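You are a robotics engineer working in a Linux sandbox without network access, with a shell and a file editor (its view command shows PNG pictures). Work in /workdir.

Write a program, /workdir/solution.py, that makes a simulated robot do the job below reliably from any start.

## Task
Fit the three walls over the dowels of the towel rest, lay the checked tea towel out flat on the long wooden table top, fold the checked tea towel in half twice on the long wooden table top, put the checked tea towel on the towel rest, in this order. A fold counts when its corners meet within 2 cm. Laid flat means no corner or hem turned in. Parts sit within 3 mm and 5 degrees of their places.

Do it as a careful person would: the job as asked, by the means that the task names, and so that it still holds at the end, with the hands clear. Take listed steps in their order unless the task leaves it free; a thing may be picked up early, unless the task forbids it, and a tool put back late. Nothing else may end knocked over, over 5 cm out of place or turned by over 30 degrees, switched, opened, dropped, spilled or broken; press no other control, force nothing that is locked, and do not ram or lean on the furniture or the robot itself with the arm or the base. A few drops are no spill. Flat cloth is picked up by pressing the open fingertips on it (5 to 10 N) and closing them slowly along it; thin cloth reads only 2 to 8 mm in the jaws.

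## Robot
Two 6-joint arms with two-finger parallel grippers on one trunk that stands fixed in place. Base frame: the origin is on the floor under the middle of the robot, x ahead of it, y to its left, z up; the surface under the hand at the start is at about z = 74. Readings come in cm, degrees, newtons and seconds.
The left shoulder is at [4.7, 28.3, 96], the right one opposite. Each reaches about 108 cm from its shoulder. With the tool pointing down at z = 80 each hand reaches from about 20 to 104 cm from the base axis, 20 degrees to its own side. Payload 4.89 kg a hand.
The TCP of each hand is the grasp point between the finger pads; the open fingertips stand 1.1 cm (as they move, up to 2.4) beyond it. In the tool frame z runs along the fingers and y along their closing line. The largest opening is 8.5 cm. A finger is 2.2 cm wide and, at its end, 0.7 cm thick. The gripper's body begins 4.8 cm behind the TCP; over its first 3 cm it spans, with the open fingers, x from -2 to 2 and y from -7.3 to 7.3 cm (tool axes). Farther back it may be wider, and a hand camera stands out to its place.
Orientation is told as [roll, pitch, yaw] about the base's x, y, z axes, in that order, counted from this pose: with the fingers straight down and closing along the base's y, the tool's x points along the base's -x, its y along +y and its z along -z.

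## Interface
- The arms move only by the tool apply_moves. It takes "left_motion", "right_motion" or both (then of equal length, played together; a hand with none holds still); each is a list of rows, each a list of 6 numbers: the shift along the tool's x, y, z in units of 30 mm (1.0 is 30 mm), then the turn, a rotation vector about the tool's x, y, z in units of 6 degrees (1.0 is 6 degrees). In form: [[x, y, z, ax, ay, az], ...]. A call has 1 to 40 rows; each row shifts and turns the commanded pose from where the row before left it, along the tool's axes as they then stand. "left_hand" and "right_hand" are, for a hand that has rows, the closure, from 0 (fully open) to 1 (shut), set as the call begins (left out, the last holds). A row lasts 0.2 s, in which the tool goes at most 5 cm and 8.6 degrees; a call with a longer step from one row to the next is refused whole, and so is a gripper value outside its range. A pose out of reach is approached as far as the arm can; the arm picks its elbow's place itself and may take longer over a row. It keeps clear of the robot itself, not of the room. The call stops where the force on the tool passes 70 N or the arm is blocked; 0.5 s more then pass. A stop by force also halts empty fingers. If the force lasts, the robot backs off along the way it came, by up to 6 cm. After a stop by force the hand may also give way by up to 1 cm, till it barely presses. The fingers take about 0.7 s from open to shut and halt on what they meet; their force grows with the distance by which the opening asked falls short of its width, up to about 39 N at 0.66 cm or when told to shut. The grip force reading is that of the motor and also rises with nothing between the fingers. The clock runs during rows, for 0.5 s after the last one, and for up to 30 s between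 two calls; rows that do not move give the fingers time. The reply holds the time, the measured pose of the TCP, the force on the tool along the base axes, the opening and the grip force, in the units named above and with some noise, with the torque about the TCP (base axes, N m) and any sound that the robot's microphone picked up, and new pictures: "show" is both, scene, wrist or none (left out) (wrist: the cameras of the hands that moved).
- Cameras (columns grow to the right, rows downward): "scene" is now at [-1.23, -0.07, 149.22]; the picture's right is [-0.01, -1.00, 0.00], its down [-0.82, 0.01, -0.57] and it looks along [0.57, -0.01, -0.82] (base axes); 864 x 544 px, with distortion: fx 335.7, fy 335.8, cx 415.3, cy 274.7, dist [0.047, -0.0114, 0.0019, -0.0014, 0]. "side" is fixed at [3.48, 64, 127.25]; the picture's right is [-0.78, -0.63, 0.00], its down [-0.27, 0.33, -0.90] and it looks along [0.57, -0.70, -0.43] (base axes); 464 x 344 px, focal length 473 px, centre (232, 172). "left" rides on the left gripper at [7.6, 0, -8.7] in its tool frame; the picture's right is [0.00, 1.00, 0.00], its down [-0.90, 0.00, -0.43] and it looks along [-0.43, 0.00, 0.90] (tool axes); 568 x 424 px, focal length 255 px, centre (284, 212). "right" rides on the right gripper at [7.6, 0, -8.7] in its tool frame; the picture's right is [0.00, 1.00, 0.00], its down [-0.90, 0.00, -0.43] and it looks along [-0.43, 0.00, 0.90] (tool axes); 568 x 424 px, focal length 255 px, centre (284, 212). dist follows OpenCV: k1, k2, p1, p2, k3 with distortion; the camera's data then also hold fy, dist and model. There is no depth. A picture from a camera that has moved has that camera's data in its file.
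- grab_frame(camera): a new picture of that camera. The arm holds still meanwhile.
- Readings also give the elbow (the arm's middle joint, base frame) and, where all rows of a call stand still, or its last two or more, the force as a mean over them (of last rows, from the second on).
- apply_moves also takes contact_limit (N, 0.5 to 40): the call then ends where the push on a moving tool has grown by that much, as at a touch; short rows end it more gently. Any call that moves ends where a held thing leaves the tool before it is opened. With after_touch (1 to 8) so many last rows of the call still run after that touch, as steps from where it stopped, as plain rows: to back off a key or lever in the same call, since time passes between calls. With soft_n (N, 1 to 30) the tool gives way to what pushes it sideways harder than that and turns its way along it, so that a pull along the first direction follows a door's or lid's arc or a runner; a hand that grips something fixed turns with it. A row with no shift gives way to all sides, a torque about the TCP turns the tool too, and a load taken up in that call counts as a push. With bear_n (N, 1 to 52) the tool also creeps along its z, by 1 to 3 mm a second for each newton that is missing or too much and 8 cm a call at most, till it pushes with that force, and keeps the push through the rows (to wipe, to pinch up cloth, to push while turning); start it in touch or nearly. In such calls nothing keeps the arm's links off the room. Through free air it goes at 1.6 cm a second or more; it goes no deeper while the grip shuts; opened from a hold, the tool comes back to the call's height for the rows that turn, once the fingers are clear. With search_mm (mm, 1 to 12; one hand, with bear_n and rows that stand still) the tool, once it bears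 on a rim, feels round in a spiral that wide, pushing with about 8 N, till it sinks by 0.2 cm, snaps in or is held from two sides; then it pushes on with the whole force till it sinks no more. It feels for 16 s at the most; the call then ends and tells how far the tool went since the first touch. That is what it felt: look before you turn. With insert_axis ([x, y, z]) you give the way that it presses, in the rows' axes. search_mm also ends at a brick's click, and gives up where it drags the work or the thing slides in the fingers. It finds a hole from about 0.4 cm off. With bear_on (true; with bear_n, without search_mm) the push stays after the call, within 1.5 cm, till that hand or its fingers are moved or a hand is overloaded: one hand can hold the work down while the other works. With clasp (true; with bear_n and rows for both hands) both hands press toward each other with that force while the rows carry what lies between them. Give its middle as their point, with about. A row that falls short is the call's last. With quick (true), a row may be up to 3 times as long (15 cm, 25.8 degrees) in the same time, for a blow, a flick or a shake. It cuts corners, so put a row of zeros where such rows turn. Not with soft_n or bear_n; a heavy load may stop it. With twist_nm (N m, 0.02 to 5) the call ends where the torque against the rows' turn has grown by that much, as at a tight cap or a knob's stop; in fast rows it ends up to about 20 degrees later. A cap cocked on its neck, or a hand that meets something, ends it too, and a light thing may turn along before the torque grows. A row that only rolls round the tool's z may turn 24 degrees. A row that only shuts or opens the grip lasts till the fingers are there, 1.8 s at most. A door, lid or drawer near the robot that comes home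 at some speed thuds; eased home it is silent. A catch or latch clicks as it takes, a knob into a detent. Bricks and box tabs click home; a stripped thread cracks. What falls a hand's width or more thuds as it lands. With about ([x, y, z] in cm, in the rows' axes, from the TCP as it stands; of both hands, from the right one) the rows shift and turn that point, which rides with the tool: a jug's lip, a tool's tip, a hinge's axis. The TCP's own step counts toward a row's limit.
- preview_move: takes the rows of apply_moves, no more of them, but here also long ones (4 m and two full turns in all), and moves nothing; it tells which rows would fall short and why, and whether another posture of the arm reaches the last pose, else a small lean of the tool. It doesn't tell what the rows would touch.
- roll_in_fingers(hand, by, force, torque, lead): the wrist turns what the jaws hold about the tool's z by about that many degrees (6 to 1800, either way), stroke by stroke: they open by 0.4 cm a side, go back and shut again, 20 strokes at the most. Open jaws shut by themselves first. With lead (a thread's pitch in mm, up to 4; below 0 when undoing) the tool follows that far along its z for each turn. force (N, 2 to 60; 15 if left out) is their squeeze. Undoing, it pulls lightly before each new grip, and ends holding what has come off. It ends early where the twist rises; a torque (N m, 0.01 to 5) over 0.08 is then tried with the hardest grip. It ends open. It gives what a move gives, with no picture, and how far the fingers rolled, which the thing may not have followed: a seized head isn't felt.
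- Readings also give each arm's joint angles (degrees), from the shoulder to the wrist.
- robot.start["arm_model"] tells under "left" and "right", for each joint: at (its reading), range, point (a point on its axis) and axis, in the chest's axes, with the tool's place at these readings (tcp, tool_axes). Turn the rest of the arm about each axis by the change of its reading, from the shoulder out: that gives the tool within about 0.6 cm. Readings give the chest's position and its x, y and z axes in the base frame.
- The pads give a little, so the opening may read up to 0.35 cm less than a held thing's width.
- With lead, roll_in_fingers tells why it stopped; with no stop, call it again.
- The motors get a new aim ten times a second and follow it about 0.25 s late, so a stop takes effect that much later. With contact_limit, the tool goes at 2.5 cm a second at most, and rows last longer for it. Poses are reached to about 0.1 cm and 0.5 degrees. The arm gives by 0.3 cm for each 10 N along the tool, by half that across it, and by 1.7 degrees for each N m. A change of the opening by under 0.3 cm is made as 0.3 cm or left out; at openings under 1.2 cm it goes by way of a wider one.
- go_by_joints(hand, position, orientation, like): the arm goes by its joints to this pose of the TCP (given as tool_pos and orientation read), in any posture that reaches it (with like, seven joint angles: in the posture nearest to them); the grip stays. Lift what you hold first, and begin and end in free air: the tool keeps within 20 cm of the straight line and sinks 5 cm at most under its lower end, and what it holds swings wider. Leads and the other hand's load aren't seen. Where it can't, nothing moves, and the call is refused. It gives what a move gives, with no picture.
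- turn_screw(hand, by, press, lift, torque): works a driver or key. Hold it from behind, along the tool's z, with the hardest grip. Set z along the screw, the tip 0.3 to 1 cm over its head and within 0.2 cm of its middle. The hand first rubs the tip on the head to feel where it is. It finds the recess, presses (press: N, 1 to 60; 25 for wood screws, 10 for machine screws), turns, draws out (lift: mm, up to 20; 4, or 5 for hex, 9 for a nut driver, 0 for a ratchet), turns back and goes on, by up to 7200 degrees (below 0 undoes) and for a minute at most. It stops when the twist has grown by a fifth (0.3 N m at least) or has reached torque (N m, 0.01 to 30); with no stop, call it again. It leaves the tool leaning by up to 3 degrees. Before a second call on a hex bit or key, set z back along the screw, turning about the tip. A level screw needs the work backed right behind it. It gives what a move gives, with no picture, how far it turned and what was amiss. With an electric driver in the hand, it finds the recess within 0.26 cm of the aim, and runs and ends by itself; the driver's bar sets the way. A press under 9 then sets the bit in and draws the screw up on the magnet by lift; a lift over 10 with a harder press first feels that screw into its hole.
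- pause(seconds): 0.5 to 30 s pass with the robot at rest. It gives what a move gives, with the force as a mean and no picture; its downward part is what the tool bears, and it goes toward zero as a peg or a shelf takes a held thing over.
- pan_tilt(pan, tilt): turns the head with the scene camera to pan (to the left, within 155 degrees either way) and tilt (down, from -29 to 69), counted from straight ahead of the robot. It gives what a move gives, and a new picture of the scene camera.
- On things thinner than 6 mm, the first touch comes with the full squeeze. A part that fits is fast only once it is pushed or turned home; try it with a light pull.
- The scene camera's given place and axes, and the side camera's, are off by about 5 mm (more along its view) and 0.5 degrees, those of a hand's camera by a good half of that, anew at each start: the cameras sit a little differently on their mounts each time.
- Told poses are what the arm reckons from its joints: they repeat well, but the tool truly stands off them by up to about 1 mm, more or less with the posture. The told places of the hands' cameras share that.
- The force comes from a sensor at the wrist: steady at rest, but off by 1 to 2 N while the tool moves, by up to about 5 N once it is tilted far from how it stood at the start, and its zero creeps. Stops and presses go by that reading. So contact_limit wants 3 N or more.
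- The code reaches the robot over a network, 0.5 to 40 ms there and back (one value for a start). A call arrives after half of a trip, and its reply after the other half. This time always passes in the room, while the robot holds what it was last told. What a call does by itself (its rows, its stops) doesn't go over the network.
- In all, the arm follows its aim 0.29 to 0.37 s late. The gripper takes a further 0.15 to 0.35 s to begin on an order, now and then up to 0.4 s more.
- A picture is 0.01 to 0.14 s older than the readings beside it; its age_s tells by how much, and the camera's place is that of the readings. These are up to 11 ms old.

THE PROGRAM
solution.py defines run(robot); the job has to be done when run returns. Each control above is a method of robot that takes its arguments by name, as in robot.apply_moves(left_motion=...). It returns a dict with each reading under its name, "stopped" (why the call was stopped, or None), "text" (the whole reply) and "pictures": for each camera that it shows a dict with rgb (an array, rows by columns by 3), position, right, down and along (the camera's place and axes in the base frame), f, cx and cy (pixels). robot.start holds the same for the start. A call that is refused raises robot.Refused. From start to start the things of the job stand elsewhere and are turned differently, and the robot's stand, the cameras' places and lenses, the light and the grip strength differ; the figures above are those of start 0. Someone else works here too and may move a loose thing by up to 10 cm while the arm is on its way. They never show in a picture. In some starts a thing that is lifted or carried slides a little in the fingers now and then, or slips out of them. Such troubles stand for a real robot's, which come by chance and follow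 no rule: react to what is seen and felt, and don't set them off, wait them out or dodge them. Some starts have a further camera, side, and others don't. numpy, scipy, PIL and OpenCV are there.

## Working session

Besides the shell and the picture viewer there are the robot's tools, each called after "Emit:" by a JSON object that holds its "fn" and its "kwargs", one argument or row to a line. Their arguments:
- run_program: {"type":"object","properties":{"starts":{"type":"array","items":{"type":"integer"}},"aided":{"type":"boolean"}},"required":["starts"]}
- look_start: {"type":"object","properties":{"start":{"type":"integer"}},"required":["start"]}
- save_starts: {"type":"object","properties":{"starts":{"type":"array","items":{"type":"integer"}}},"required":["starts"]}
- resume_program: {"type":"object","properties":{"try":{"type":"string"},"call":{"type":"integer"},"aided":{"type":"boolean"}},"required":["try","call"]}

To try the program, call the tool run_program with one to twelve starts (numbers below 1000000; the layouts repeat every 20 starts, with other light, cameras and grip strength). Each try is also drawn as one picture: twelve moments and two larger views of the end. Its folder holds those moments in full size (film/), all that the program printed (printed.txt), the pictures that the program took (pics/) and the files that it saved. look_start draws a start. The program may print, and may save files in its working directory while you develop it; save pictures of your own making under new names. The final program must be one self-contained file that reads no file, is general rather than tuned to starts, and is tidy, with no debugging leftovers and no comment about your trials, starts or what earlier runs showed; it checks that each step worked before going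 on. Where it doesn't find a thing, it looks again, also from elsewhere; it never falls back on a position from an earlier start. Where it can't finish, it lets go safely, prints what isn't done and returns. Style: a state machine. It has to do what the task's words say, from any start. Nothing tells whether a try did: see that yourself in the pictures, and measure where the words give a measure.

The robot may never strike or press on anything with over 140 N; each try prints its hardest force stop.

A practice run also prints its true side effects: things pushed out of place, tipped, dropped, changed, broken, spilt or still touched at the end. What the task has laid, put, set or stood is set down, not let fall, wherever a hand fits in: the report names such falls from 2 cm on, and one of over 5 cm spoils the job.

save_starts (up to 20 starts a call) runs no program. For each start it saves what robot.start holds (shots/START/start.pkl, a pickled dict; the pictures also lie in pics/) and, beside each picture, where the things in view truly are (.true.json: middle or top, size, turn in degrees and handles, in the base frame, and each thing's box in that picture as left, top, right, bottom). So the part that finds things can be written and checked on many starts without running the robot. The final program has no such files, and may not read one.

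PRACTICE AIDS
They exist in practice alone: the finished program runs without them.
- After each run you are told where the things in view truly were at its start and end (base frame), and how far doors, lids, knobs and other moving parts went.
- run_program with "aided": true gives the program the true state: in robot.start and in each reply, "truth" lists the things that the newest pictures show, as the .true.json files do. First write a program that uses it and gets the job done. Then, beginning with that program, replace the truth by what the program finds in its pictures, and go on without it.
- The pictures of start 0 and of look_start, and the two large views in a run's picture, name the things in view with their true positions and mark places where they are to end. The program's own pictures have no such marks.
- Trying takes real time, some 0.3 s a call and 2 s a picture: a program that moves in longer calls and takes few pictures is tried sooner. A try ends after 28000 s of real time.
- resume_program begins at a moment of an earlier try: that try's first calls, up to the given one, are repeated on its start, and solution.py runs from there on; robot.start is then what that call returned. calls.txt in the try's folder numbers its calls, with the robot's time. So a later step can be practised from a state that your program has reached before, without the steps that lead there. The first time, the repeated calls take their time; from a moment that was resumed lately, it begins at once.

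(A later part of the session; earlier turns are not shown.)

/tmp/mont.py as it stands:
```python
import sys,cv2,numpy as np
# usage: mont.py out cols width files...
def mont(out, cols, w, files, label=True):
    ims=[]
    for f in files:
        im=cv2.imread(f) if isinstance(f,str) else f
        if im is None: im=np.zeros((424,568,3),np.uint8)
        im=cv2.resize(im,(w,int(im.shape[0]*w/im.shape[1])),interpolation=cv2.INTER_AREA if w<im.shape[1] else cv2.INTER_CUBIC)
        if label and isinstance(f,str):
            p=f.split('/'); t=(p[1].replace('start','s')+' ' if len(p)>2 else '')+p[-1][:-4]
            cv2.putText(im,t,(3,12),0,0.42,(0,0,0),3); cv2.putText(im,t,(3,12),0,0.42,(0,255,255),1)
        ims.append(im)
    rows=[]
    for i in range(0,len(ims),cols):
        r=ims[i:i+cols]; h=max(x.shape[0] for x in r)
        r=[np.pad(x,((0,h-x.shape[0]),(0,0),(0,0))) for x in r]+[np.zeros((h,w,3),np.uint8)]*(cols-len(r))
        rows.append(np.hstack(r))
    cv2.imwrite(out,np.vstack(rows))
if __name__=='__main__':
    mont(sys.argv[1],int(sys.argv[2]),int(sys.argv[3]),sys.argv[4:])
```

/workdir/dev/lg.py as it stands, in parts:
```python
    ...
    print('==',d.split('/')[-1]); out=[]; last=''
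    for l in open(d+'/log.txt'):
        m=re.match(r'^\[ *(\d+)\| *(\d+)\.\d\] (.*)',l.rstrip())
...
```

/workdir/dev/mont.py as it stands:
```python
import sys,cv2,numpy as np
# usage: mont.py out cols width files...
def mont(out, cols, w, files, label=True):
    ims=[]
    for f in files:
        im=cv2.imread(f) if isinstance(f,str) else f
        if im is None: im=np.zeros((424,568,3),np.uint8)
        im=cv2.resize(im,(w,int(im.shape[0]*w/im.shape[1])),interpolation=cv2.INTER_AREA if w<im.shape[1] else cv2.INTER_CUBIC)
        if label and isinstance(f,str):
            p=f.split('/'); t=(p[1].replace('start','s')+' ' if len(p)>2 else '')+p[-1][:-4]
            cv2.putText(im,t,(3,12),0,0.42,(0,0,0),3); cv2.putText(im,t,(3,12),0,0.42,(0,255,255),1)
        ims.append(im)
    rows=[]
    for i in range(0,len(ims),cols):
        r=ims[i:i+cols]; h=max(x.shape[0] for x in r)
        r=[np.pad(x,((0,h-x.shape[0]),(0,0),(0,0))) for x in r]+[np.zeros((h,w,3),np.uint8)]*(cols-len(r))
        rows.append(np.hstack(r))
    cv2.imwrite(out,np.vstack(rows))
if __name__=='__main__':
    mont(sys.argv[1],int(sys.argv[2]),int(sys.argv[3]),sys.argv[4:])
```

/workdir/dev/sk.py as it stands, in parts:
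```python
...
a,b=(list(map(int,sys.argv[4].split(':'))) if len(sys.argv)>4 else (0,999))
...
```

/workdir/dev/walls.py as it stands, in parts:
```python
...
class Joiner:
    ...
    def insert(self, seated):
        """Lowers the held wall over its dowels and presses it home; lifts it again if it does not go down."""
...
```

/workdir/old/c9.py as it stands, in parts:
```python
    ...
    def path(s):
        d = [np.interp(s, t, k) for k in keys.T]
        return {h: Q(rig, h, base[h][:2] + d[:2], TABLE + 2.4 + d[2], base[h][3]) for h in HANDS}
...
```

```bash
cd /workdir && python3 dev/sk.py 8 044_start81,044_start83,044_start86 survey && python3 -c "
from PIL import Image
print(Image.open('v/a.png').size)"; cat dev/sk.py dev/devtools.py
```

```text
(1800, 1350)
import sys,glob
sys.path.insert(0,'/workdir/dev')
from mont import mont
import cv2
f=[]
for d in sys.argv[2].split(','): f+=sorted(glob.glob(f'/workdir/runs/{d}/sk_*'))
if len(sys.argv)>3: f=[x for x in f if any(t in x for t in sys.argv[3].split(','))]
a,b=(list(map(int,sys.argv[4].split(':'))) if len(sys.argv)>4 else (0,999))
f=f[a:b]
cols=int(sys.argv[1])
mont('/workdir/v/a.png',cols,1800//cols,[cv2.imread(x) for x in f])
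import time as _time, pickle as _pickle
np.set_printoptions(precision=2, suppress=True, linewidth=220)
_LOG = open("log.txt", "w")
_T0 = _time.time()
_STATE = {"calls": 0, "t": 0.0}
def note(*a):
    print("[%4.0f|%5.1f]" % (_time.time() - _T0, _STATE["t"]), *[("%.2f" % x if isinstance(x, float) else x) for x in a], file=_LOG); _LOG.flush()
_TR = open("trace.txt", "w")
def trace(rig, control, arguments):
    n = rig.now; _STATE["t"] = n["time"]
    hs = [h for h in HANDS if h + "_motion" in arguments]
    o = {k: v for k, v in arguments.items() if not k.endswith("motion")}
    print("%.1f" % n["time"], control, [len(arguments[h + "_motion"]) for h in hs], o, *["%s %s F%s w%.2f g%.0f" % (h[0], rig.pose(h), rig.force(h), rig.opening(h), n[h + "_grasp_force"]) for h in hs], n["stopped"] or "", n.get("sound", ""), file=_TR); _TR.flush()
    extra = [l for l in n["text"].split("\n") if not l.startswith(("time", "left", "right", "chest", "head"))]
    if extra: print("     ", extra, file=_TR)
def truth_of(rig, name="checked tea towel", camera="scene", key=None):
    r = rig.robot.grab_frame(camera=camera)
    t = [t for t in r.get("truth", []) if t["name"] == name and (key is None or key in t)]
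    return t[0] if t else None
def corners_of(rig, tag, camera="scene"):
    t = truth_of(rig, camera=camera)
    if t is None and camera == "scene":
        t = truth_of(rig, camera="left")
    if t is None:
        note(tag, "no truth"); return None
    note(tag, t["own_corners"], t["lies_open"], t.get("top_z"))
    return np.array(t["own_corners"])

def patch_start(robot):
    if "left_tool_pos" not in robot.start:
        robot.start.update({k: v for k, v in robot.pause(seconds=0.5).items() if k not in robot.start})
    if "arm_model" not in robot.start:
        robot.start["arm_model"] = {"left": {"point": [[6, 42, 0]]}, "right": {"point": [[6, -42, 0]]}}

_N = {"n": 0}
def report(tag, rig, camera="scene"):
    """truth of the towel, from a fresh picture"""
    if "truth" not in rig.robot.start: return None
    t = truth_of(rig, camera=camera)
    if t is None: note(tag, "no truth"); return None
    return tell(tag, t)
def tell(tag, t):
    K = np.array(t["own_corners"])
    note(tag, t["own_corners"], t["lies_open"], t.get("top_z"), "gaps", [round(float(np.linalg.norm(K[i] - K[j])), 1) for i, j in ((0, 1), (3, 2), (0, 3), (1, 2), (0, 2), (1, 3))])
    return K
_look = Rig.look
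def _look2(self, camera, rows=None):
    r = self.robot.grab_frame(camera=camera)
    self.truth = r.get("truth", [])
    return View(r["pictures"][camera], self.fix[camera], rows)
Rig.look = _look2
def sketch(tag, outline, rig, tips=()):
    plan = outline.plan
    im = np.clip(plan.rgb, 0, 255).astype(np.uint8)[..., ::-1].copy()
    k = 3 if tag == "close" else 1
    im = cv2.resize(im, None, fx=k, fy=k, interpolation=cv2.INTER_LINEAR)
    P = lambda p: tuple(int(round(v)) for v in (plan.cell(p[:2]) + 0.5) * k - 0.5)
    c, _ = cv2.findContours(cv2.resize(outline.mask.astype(np.uint8), None, fx=k, fy=k, interpolation=0), 0, 1)
    cv2.drawContours(im, c, -1, (0, 200, 0), 1)
    t = [t for t in getattr(rig, "truth", []) if t["name"] == "checked tea towel"]
    if t:
        for p in t[0]["own_corners"]: cv2.circle(im, P(np.array(p)), 3, (255, 0, 0), -1)
        if tag == "survey": tell("   seen", t[0])
    for p, d in tips: cv2.arrowedLine(im, P(p), P(p[:2] + 4 * heading(d)), (0, 255, 255), 1)
    if tag == "survey": im = im[65:-65, 65:-65]
    im = np.ascontiguousarray(np.rot90(im[::-1]))
    _N["n"] += 1
    cv2.putText(im, "%d %s %.0f" % (_N["n"], tag, _STATE["t"]), (3, 16), 0, 0.55, (0, 0, 0), 3); cv2.putText(im, "%d %s %.0f" % (_N["n"], tag, _STATE["t"]), (3, 16), 0, 0.55, (255, 255, 255), 1)
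    cv2.imwrite("sk_%03d_%s.png" % (_N["n"], tag), im)
def keep(tag, joiner, view, close, wall, upright, standing):
    _N["n"] += 1
    truth = [t for t in getattr(joiner.rig, "truth", []) if "wall" in t["name"]]
    note("stray", wall.kind, wall.frame, "upright", [w.frame for w in upright], [(t["name"][0], t["centre"], t["yaw"], t["tilt"]) for t in truth])
    _pickle.dump(dict(view=view.picture, earlier=joiner.in_order[1].picture, close=close.picture, fix=joiner.rig.fix["right"], rest=joiner.frame, edge=joiner.edge, fitted=joiner.fitted, kind=wall.kind, standing=[(w.kind, w.holes) for w in standing], truth=truth), open("stray_%03d.pkl" % _N["n"], "wb"))
    im = close.rgb[..., ::-1].copy()
    for w, c in [(wall, (0, 255, 0))] + [(u, (255, 0, 0)) for u in upright]:
        q = close.project(np.c_[w.spine()[[0, -1]], [TABLE + 2.6] * 2]).astype(int); cv2.line(im, tuple(q[0]), tuple(q[1]), c, 1)
    cv2.imwrite("sk_%03d_stray.png" % _N["n"], im)
def oops(e):
    if not isinstance(e, Setback):
        import traceback; note(traceback.format_exc())

def snap(tag, rig, hands):
    """the hanging cloth as the head sees it, drawn on its own plane"""
    if not SNAP: return
    r = rig.robot.grab_frame(camera="scene"); v = View(r["pictures"]["scene"])
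    c = np.mean([rig.tip(h) for h in hands], axis=0)
    H = 38 if len(hands) == 2 else 60
    y, z = np.meshgrid(c[1] + np.arange(28, -28, -0.15), c[2] + np.arange(4, 4 - H, -0.15))
    px = v.project(np.dstack([np.full_like(y, c[0]), y, z])).astype(np.float32)
    im = cv2.remap(v.rgb, px[..., 0], px[..., 1], cv2.INTER_CUBIC)[..., ::-1].copy()
    t = [t for t in r.get("truth", []) if t["name"] == "checked tea towel"]
    if t:
        K = np.array(t[0]["own_corners"]); note("   snap", tag, (K - c[:3]).round(1).tolist())
        for q in v.project(K):
            d = np.linalg.norm(px - q, axis=-1); i, j = np.unravel_index(d.argmin(), d.shape); cv2.circle(im, (int(j), int(i)), 3, (255, 0, 0), -1)
    _N["n"] += 1
    cv2.putText(im, "%d %s %.0f" % (_N["n"], tag, _STATE["t"]), (3, 16), 0, 0.55, (0, 0, 0), 3); cv2.putText(im, "%d %s %.0f" % (_N["n"], tag, _STATE["t"]), (3, 16), 0, 0.55, (255, 255, 255), 1)
    cv2.imwrite("sk_%03d_snap%d.png" % (_N["n"], len(hands)), im)
SNAP = True
```

View /workdir/v/a.png

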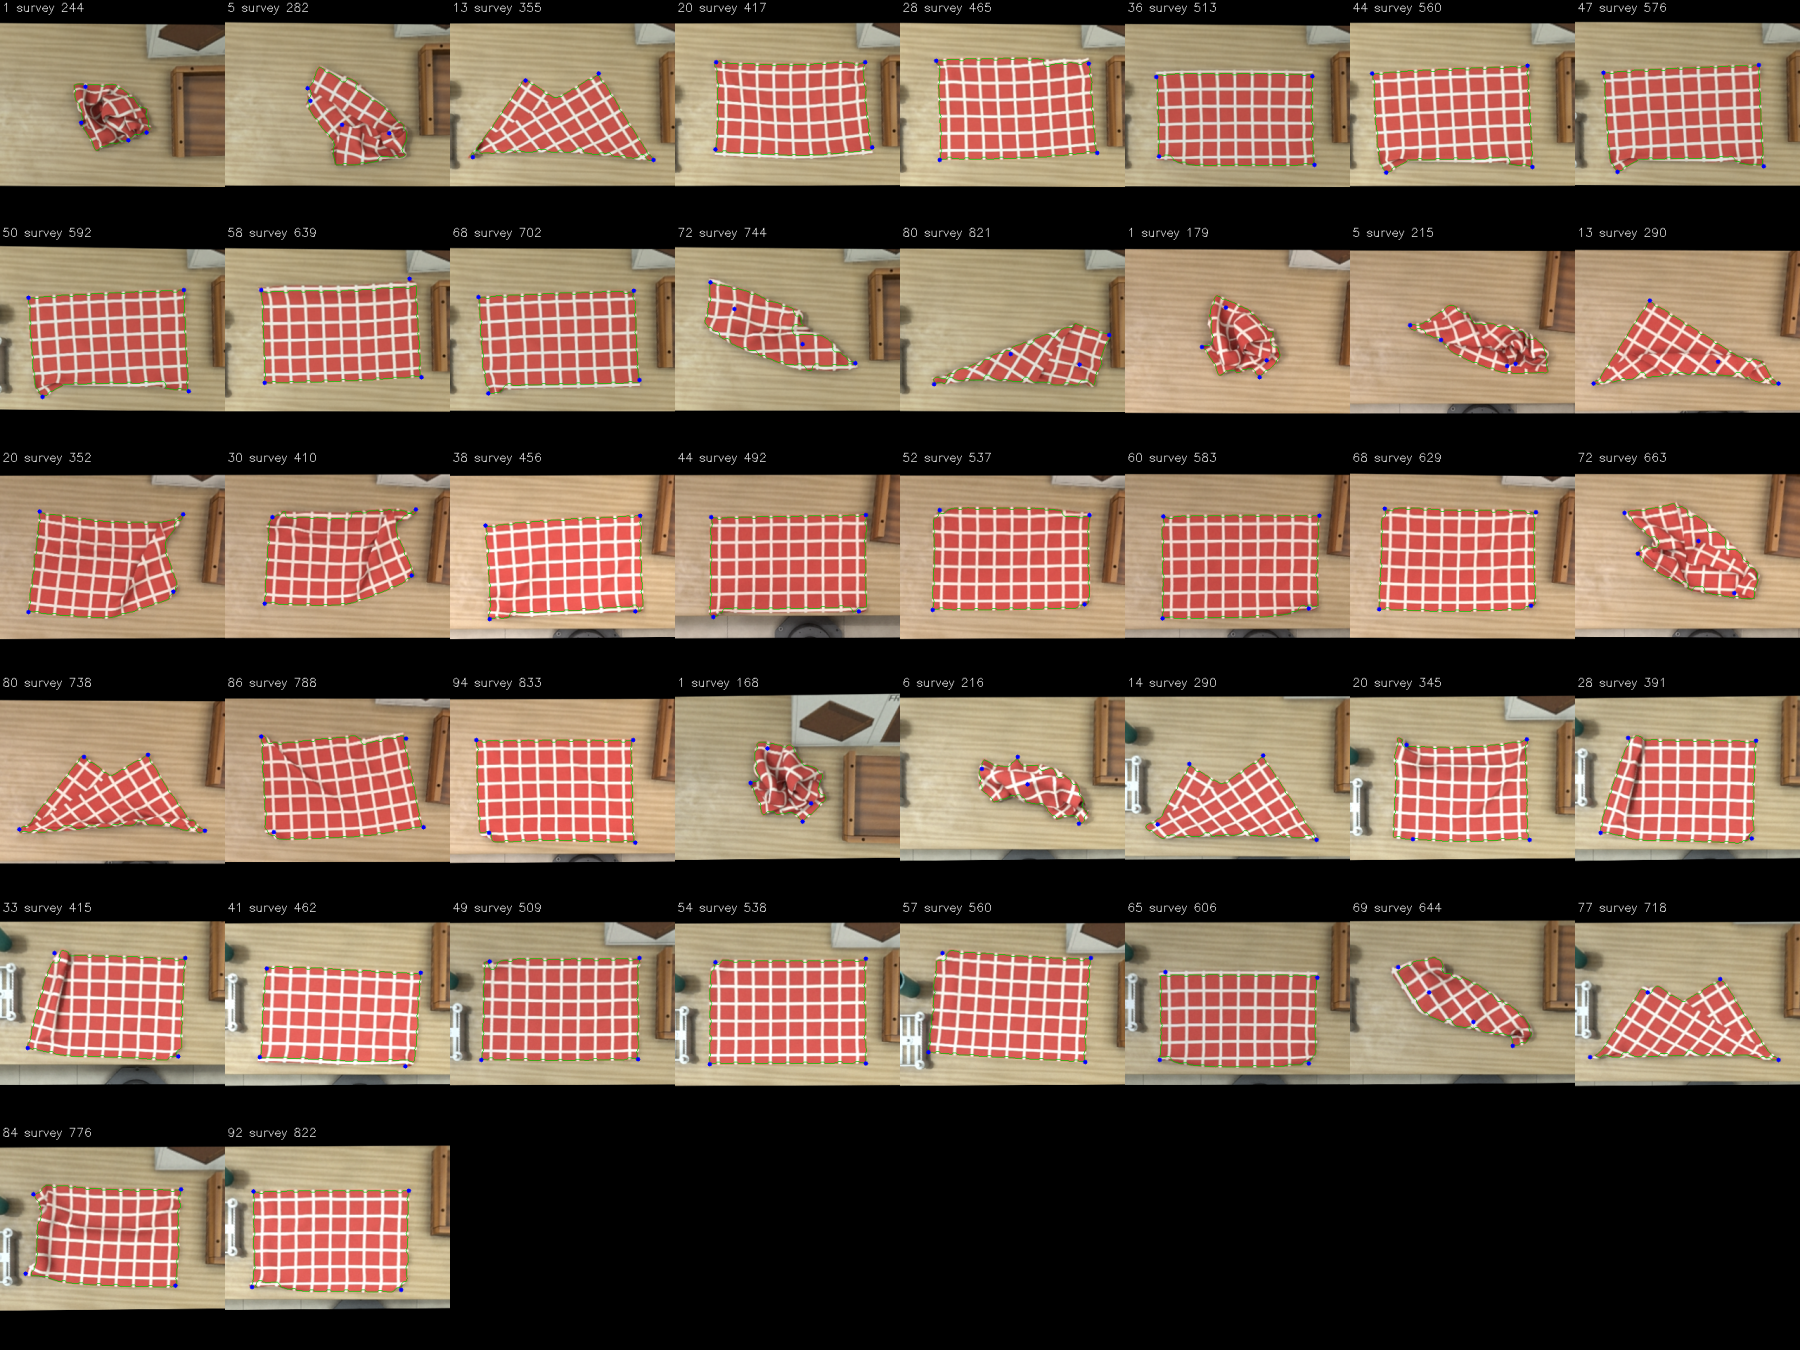

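```bash
cd /workdir && ls runs/044_start81 | head -100 | tr '\n' ' ' && python3 dev/sk.py 8 044_start81 survey,snap2,close 10:75
```

```text
calls.txt film film.png log.txt pics printed.txt sk_001_survey.png sk_002_close.png sk_003_snap1.png sk_004_snap1.png sk_005_survey.png sk_006_close.png sk_007_snap1.png sk_008_snap1.png sk_009_tail.png sk_010_close.png sk_011_snap2.png sk_012_snap2.png sk_013_survey.png sk_014_close.png sk_015_close.png sk_016_close.png sk_017_snap2.png sk_018_snap2.png sk_019_snap2.png sk_020_survey.png sk_021_close.png sk_022_close.png sk_023_close.png sk_024_close.png sk_025_snap2.png sk_026_snap2.png sk_027_snap2.png sk_028_survey.png sk_029_close.png sk_030_close.png sk_031_close.png sk_032_close.png sk_033_snap2.png sk_034_snap2.png sk_035_snap2.png sk_036_survey.png sk_037_close.png sk_038_close.png sk_039_close.png sk_040_close.png sk_041_snap2.png sk_042_snap2.png sk_043_snap2.png sk_044_survey.png sk_045_close.png sk_046_close.png sk_047_survey.png sk_048_close.png sk_049_close.png sk_050_survey.png sk_051_close.png sk_052_close.png sk_053_close.png sk_054_close.png sk_055_snap2.png sk_056_snap2.png sk_057_snap2.png sk_058_survey.png sk_059_close.png sk_060_close.png sk_061_close.png sk_062_close.png sk_063_close.png sk_064_close.png sk_065_snap2.png sk_066_snap2.png sk_067_snap2.png sk_068_survey.png sk_069_close.png sk_070_snap1.png sk_071_snap1.png sk_072_survey.png sk_073_close.png sk_074_snap1.png sk_075_snap1.png sk_076_tail.png sk_077_close.png sk_078_snap2.png sk_079_snap2.png sk_080_survey.png sk_081_close.png sk_082_snap1.png sk_083_snap1.png solution.py trace.txt 
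```

View /workdir/v/a.png

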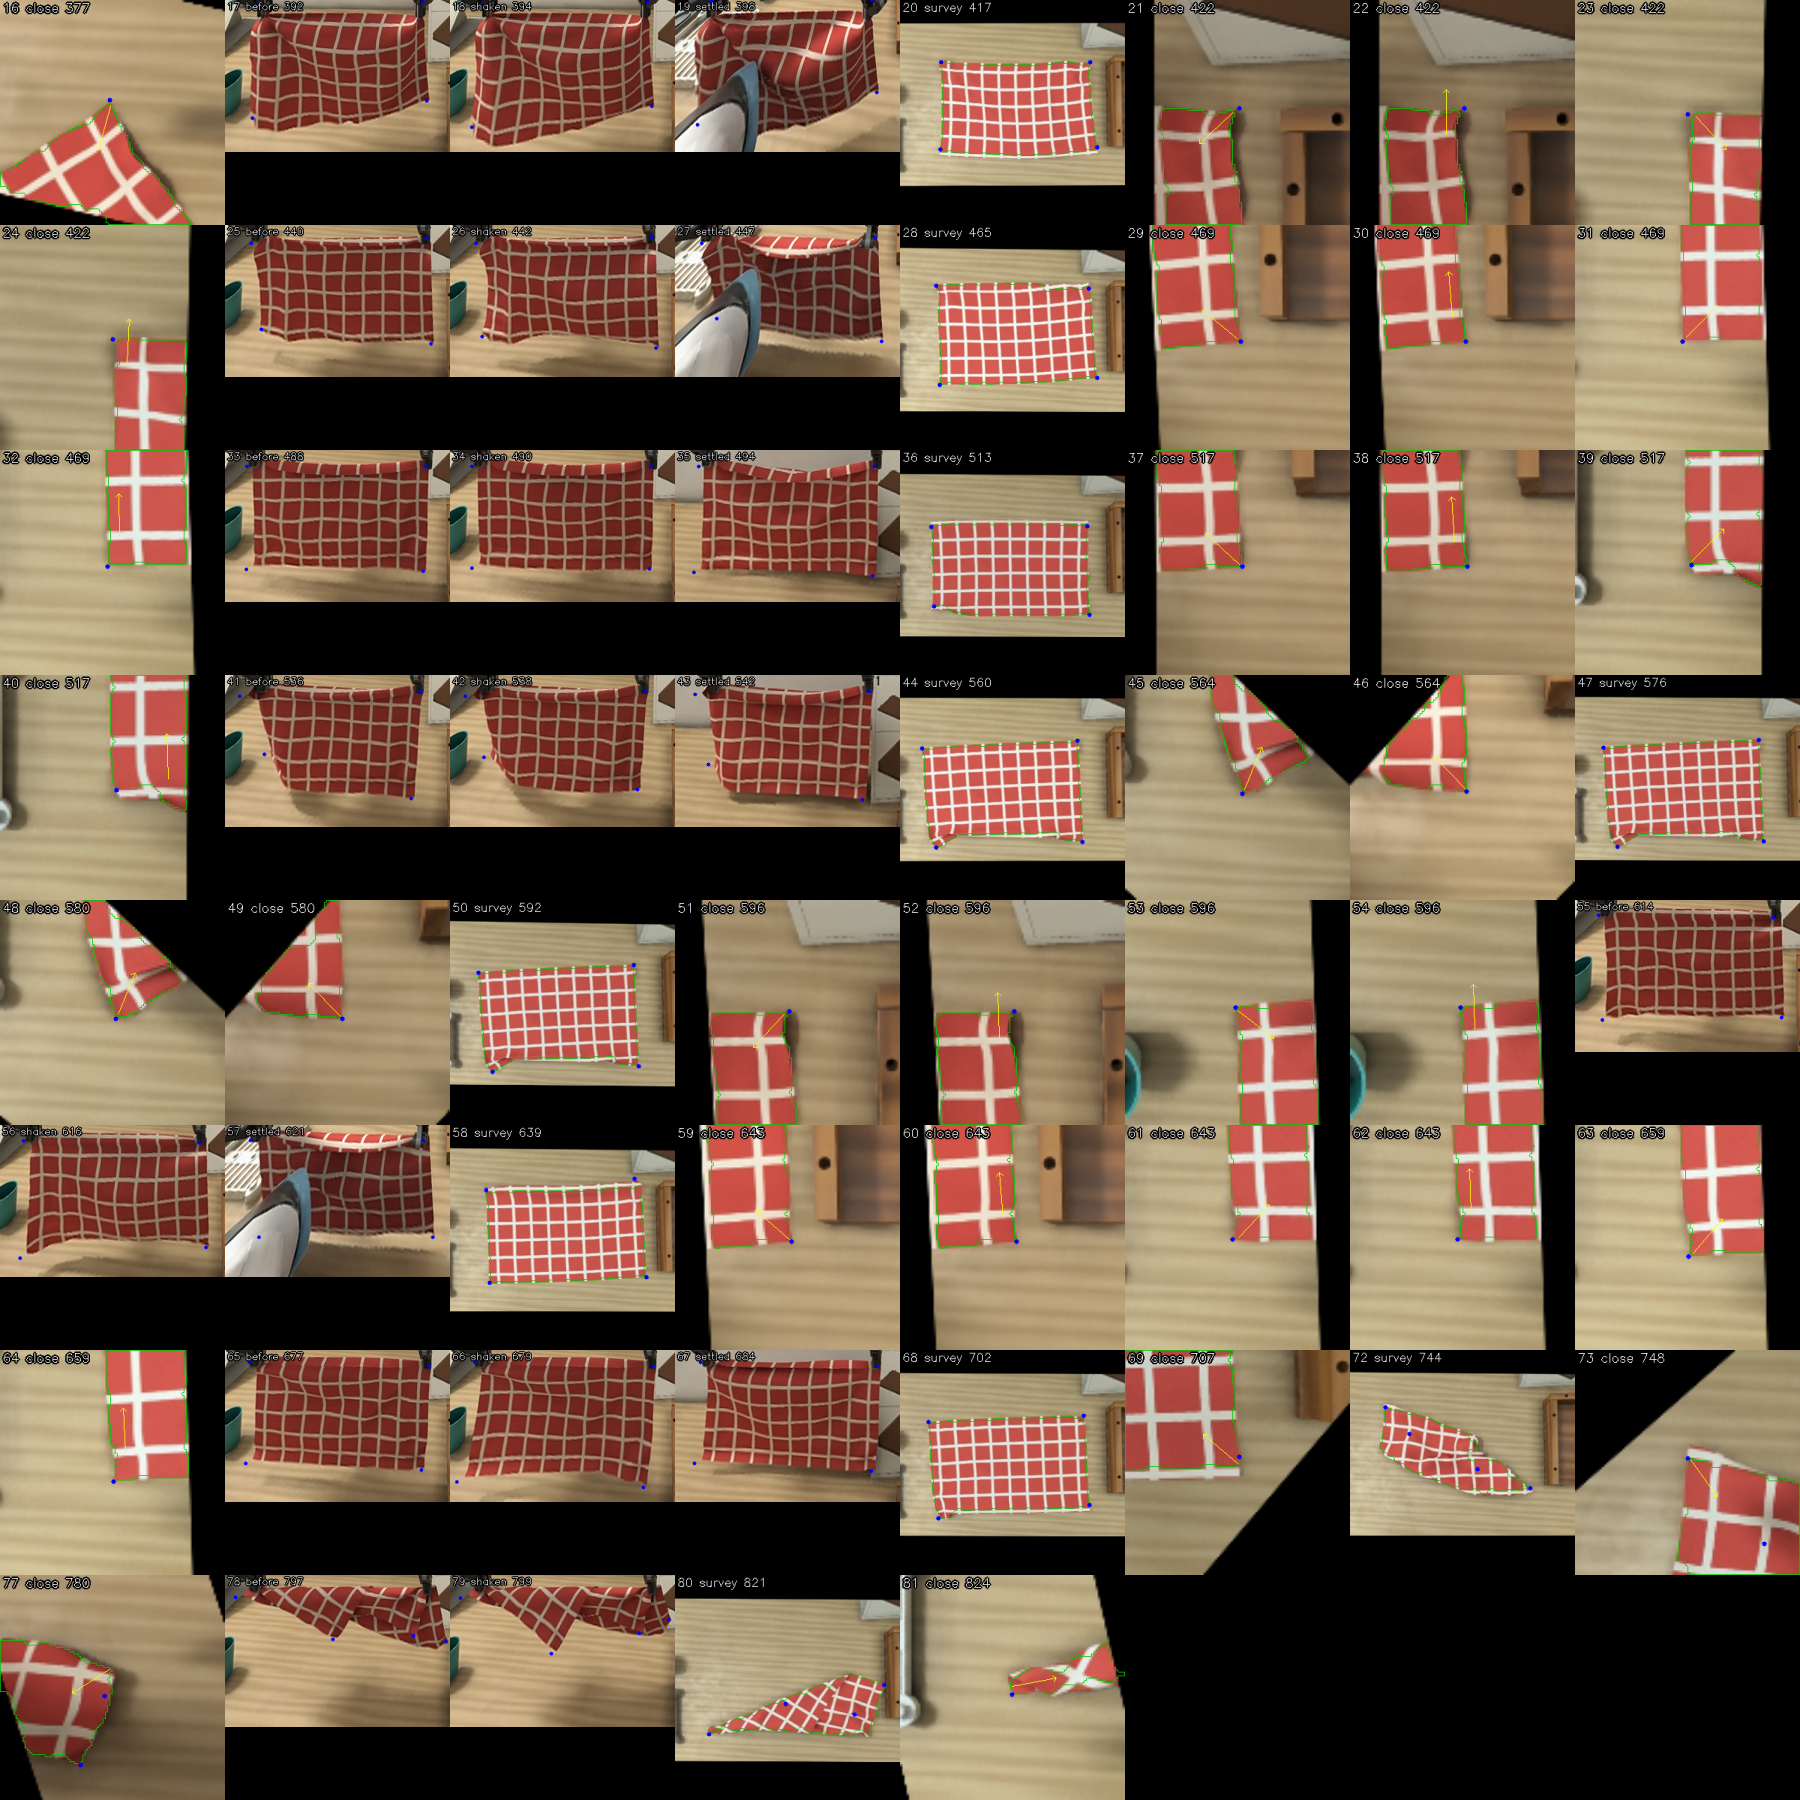

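```bash
cd /workdir && cat > dev/pairs.py <<'E'
import sys,glob,re,cv2,numpy as np
sys.path.insert(0,'/workdir/dev')
from mont import mont
ims=[]
for d in sorted(glob.glob(f'/workdir/runs/{sys.argv[1]}*')):
    log=open(d+'/log.txt').read().split('\n')
    ev=[(float(re.match(r'\[ *\d+\| *([\d.]+)\]',l).group(1)),l) for l in log if re.match(r'\[ *\d+\| *([\d.]+)\]',l)]
    fs=sorted(glob.glob(d+'/sk_*'))
    sv=[f for f in fs if 'survey' in f]
    # states in order
    k=-1; last=None; seq=[]
    for t,l in ev:
        if 'STATE' in l and 'survey' not in l and 'check' not in l: last=l.split('STATE')[1].strip(); side=''
        if '   side ' in l: side=l.split('side')[1].split()[0]
        if '   seen' in l:
            k+=1; seq.append((k,last,side))
    for k,last,side in seq:
        if last in sys.argv[2].split(',') and k<len(sv):
            im=cv2.imread(sv[k]); h,w=im.shape[:2]
            im=cv2.resize(im[h//2-90:h//2+90,w//2-135:w//2+135],None,fx=1.33,fy=1.33,interpolation=cv2.INTER_CUBIC)
            txt=d[-2:]+' '+sv[k].split('_')[-2]+' '+last[:5]+' '+side
            cv2.putText(im,txt,(3,14),0,0.5,(0,0,0),3);cv2.putText(im,txt,(3,14),0,0.5,(255,255,255),1)
            ims.append(im)
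a,b=(list(map(int,sys.argv[3].split(':'))) if len(sys.argv)>3 else (0,999))
print(len(ims))
mont('/workdir/v/a.png',5,360,ims[a:b])
E
python3 dev/pairs.py 044 lay_again; cat dev/mont.py
```

```text
29
import sys,cv2,numpy as np
# usage: mont.py out cols width files...
def mont(out, cols, w, files, label=True):
    ims=[]
    for f in files:
        im=cv2.imread(f) if isinstance(f,str) else f
        if im is None: im=np.zeros((424,568,3),np.uint8)
        im=cv2.resize(im,(w,int(im.shape[0]*w/im.shape[1])),interpolation=cv2.INTER_AREA if w<im.shape[1] else cv2.INTER_CUBIC)
        if label and isinstance(f,str):
            p=f.split('/'); t=(p[1].replace('start','s')+' ' if len(p)>2 else '')+p[-1][:-4]
            cv2.putText(im,t,(3,12),0,0.42,(0,0,0),3); cv2.putText(im,t,(3,12),0,0.42,(0,255,255),1)
        ims.append(im)
    rows=[]
    for i in range(0,len(ims),cols):
        r=ims[i:i+cols]; h=max(x.shape[0] for x in r)
        r=[np.pad(x,((0,h-x.shape[0]),(0,0),(0,0))) for x in r]+[np.zeros((h,w,3),np.uint8)]*(cols-len(r))
        rows.append(np.hstack(r))
    cv2.imwrite(out,np.vstack(rows))
if __name__=='__main__':
    mont(sys.argv[1],int(sys.argv[2]),int(sys.argv[3]),sys.argv[4:])
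```

View /workdir/v/a.png

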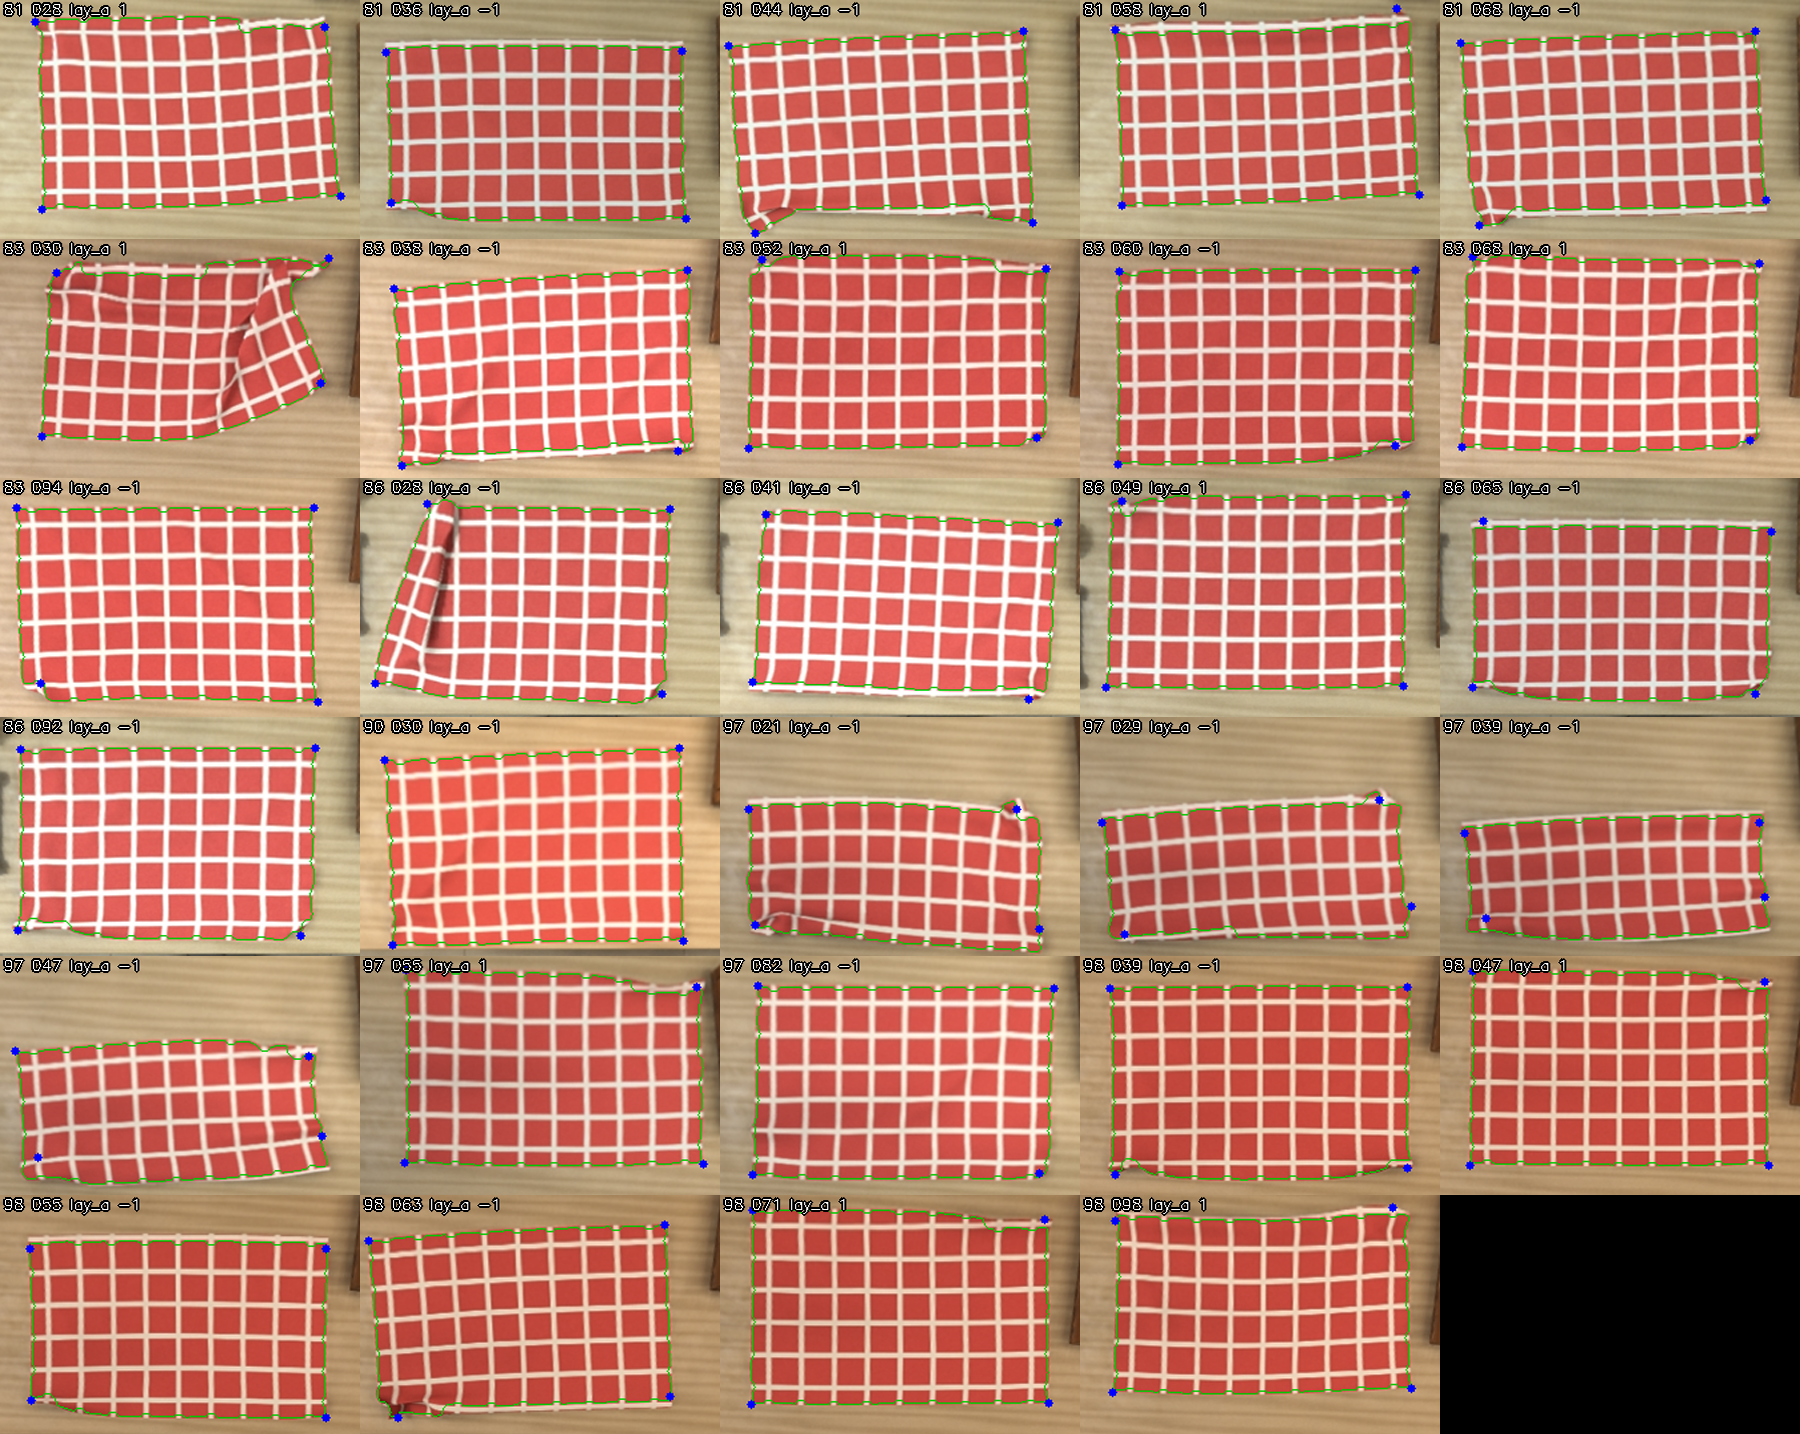

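```bash
cd /workdir && for s in 81 86 98 83; do echo == $s; grep -E "side|snap settled|stretched" runs/044_start$s/log.txt | cut -c1-200 | awk '/side/{printf "\n%s ", $0; next} {printf " %s", $0}' | sed -E 's/\[ *[0-9]+\| *([0-9.]+)\]/@\1/g; s/ +/ /g; s/stretched ([0-9.]+) \[[^]]*\] \[[^]]*\]/span \1/g' | grep side | cut -c1-260; done; python3 dev/sk.py 8 044_start83 survey,snap2 16:36
```

```text
== 81
@417.4 side 1 trailing -1 [[0, 0], [2, 2]] @440.2 span 42.49 @446.7 snap settled [[-0.3, -23.5, -24.3], [2.0, 20.6, -23.9], [0.1, 21.4, -0.6], [-0.0, -21.9, 0.9]]
@464.8 side -1 trailing -1 [[2, 2], [0, 2]] @487.8 span 43.58 @494.5 snap settled [[-0.0, -21.7, -0.1], [-0.0, 22.2, -0.1], [-0.7, 22.8, -25.9], [-1.7, -21.4, -25.7]]
@512.6 side -1 trailing 1 [[2, 0], [0, 0]] @535.5 span 39.41 @542.2 snap settled [[-0.1, -20.3, -0.0], [-2.8, 21.0, 1.2], [5.2, 23.2, -23.2], [-1.5, -18.8, -25.5]]
@591.6 side 1 trailing 1 [[2, 2], [2, 2]] @614.3 span 42.58 @620.8 snap settled [[0.1, -23.7, -24.3], [0.7, 20.7, -25.8], [0.1, 21.8, 0.1], [0.9, -21.0, -1.2]]
@638.8 side -1 trailing -1 [[2, 2], [0, 0]] @677.2 span 43.11 @683.8 snap settled [[-0.0, -22.4, -0.1], [-0.0, 21.6, 1.0], [-0.0, 23.1, -24.3], [-0.5, -21.0, -25.8]] @796.8 span 43.15
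== 86
@345.3 side -1 trailing -1 [[2, 2], [2, 2]] @366.1 span 38.50 @373.8 snap settled [[-4.0, 20.3, -2.0], [-1.8, -17.0, -0.9], [-0.0, -18.6, -26.7], [4.3, 18.1, -25.7]]
@391.2 side -1 trailing 1 [[0, 2], [2, 1]] 
@414.6 side -1 trailing 1 [[0, 2], [2, 0]] @437.5 span 42.82 @445.1 snap settled [[-0.0, 22.3, 0.0], [-0.9, -20.9, -1.1], [1.5, -22.6, -24.7], [-0.5, 20.6, -25.1]]
@462.5 side 1 trailing 1 [[0, 0], [2, 2]] @484.0 span 42.93 @491.4 snap settled [[0.3, 23.0, -25.8], [0.9, -21.1, -26.0], [0.1, -21.8, -0.1], [0.1, 20.5, 1.8]]
@560.1 side -1 trailing -1 [[2, 2], [2, 0]] @581.5 span 42.96 @589.1 snap settled [[-0.0, 22.5, -0.0], [-1.1, -20.9, -1.0], [-0.3, -22.4, -25.9], [-0.4, 21.3, -25.6]] @695.8 span 51.38 @751.4 span 35.49 @757.2 snap settled [[1.2, -18.6, 1.6], [2.7, 19.8, -0.5]
@775.6 side -1 trailing -1 [[2, 2], [2, 0]] @797.3 span 39.45 @805.0 snap settled [[0.0, -20.1, -26.2], [-0.6, 23.4, -25.6], [-1.0, 24.1, 0.6], [-1.2, -17.0, -0.3]]
@822.4 side 1 trailing 1 [[0, 1], [2, 2]] @844.9 span 43.18 @850.8 snap settled [[-0.0, -22.0, 0.2], [0.1, 22.4, -0.0], [0.1, 23.0, -25.6], [1.4, -20.5, -25.3]]
== 98
@384.8 side -1 trailing -1 [[2, 2], [1, 2]] @417.5 span 43.53 @423.8 snap settled [[-0.1, -22.3, 0.1], [0.0, 22.3, 0.0], [-0.7, 22.1, -26.0], [-0.2, -21.9, -25.8]]
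@441.5 side 1 trailing 1 [[0, 1], [2, 2]] @464.0 span 43.57 @470.1 snap settled [[0.2, -22.2, -26.3], [1.0, 22.5, -26.0], [0.1, 22.1, -0.0], [-0.0, -22.0, -0.4]]
@488.0 side -1 trailing -1 [[2, 2], [0, 2]] @510.5 span 43.11 @516.7 snap settled [[0.0, -22.0, 0.1], [-0.1, 22.4, -0.1], [-1.0, 22.4, -25.8], [-1.0, -21.9, -25.7]]
@534.5 side -1 trailing 1 [[2, 0], [0, 0]] @559.9 span 38.72 @566.1 snap settled [[-0.0, -20.0, 0.0], [-0.9, 22.7, 2.0], [0.3, 25.2, -23.5], [-0.8, -18.8, -25.7]]
@583.9 side 1 trailing 1 [[0, 0], [2, 2]] @610.1 span 43.02 @616.1 snap settled [[0.9, -22.1, -25.9], [0.3, 22.3, -26.0], [0.1, 22.3, 0.0], [-0.0, -22.1, 0.1]] @737.1 span 52.65 @782.9 span 40.08 @788.9 snap settled [[1.0, -22.9, -23.6], [1.1, 20.4, -24.7], [0
@807.5 side 1 trailing -1 [[0, 0], [0, 2]] @826.0 span 40.99 @832.2 snap settled [[1.7, -22.3, -23.9], [1.4, 22.0, -24.1], [0.1, 21.8, -0.5], [0.9, -19.7, -0.4]]
== 83
@351.9 side 1 trailing -1 [[0, 2], [1, 2]] @384.9 span 36.11 @391.0 snap settled [[2.2, -19.7, 1.4], [0.7, 18.4, -0.6], [-3.8, 19.2, -24.9], [-0.9, -22.1, -15.5]]
@409.5 side -1 trailing -1 [[0, 2], [1, 0]] @431.5 span 41.10 @437.8 snap settled [[2.3, -21.4, -25.7], [-1.8, 22.2, -21.9], [-0.1, 21.4, 0.0], [0.0, -20.7, 3.0]]
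@491.7 side 1 trailing 1 [[0, 2], [2, 2]] @513.1 span 42.68 @519.2 snap settled [[0.1, -22.0, 0.0], [1.0, 20.1, -1.1], [0.5, 22.6, -26.0], [-1.2, -20.6, -25.6]]
@537.1 side -1 trailing -1 [[0, 2], [0, 0]] @558.5 span 41.02 @564.8 snap settled [[0.1, -23.6, -25.4], [-1.0, 20.7, -25.7], [-0.0, 21.3, -0.0], [-0.0, -20.7, 3.2]]
@582.7 side 1 trailing 1 [[0, 2], [2, 2]] @604.9 span 43.94 @611.1 snap settled [[0.1, -20.8, -0.7], [0.9, 21.0, -1.2], [1.3, 23.9, -25.8], [-0.7, -19.6, -26.2]] @715.1 span 52.47 @763.0 span 39.66 @769.1 snap settled [[1.4, 20.7, -0.1], [0.7, -21.2, -1.1], [2
@787.5 side -1 trailing -1 [[2, 0], [0, 2]] @809.3 span 41.09 @815.6 snap settled [[-0.9, 24.2, -25.9], [-1.5, -20.1, -26.1], [-0.1, -20.7, -0.1], [-0.1, 21.2, 0.1]]
@833.4 side 1 trailing 1 [[2, 0], [2, 2]] @856.5 span 43.36 @862.6 snap settled [[0.0, 22.3, -0.2], [0.0, -22.2, -0.1], [1.0, -22.8, -26.1], [2.0, 19.8, -24.6]]
```

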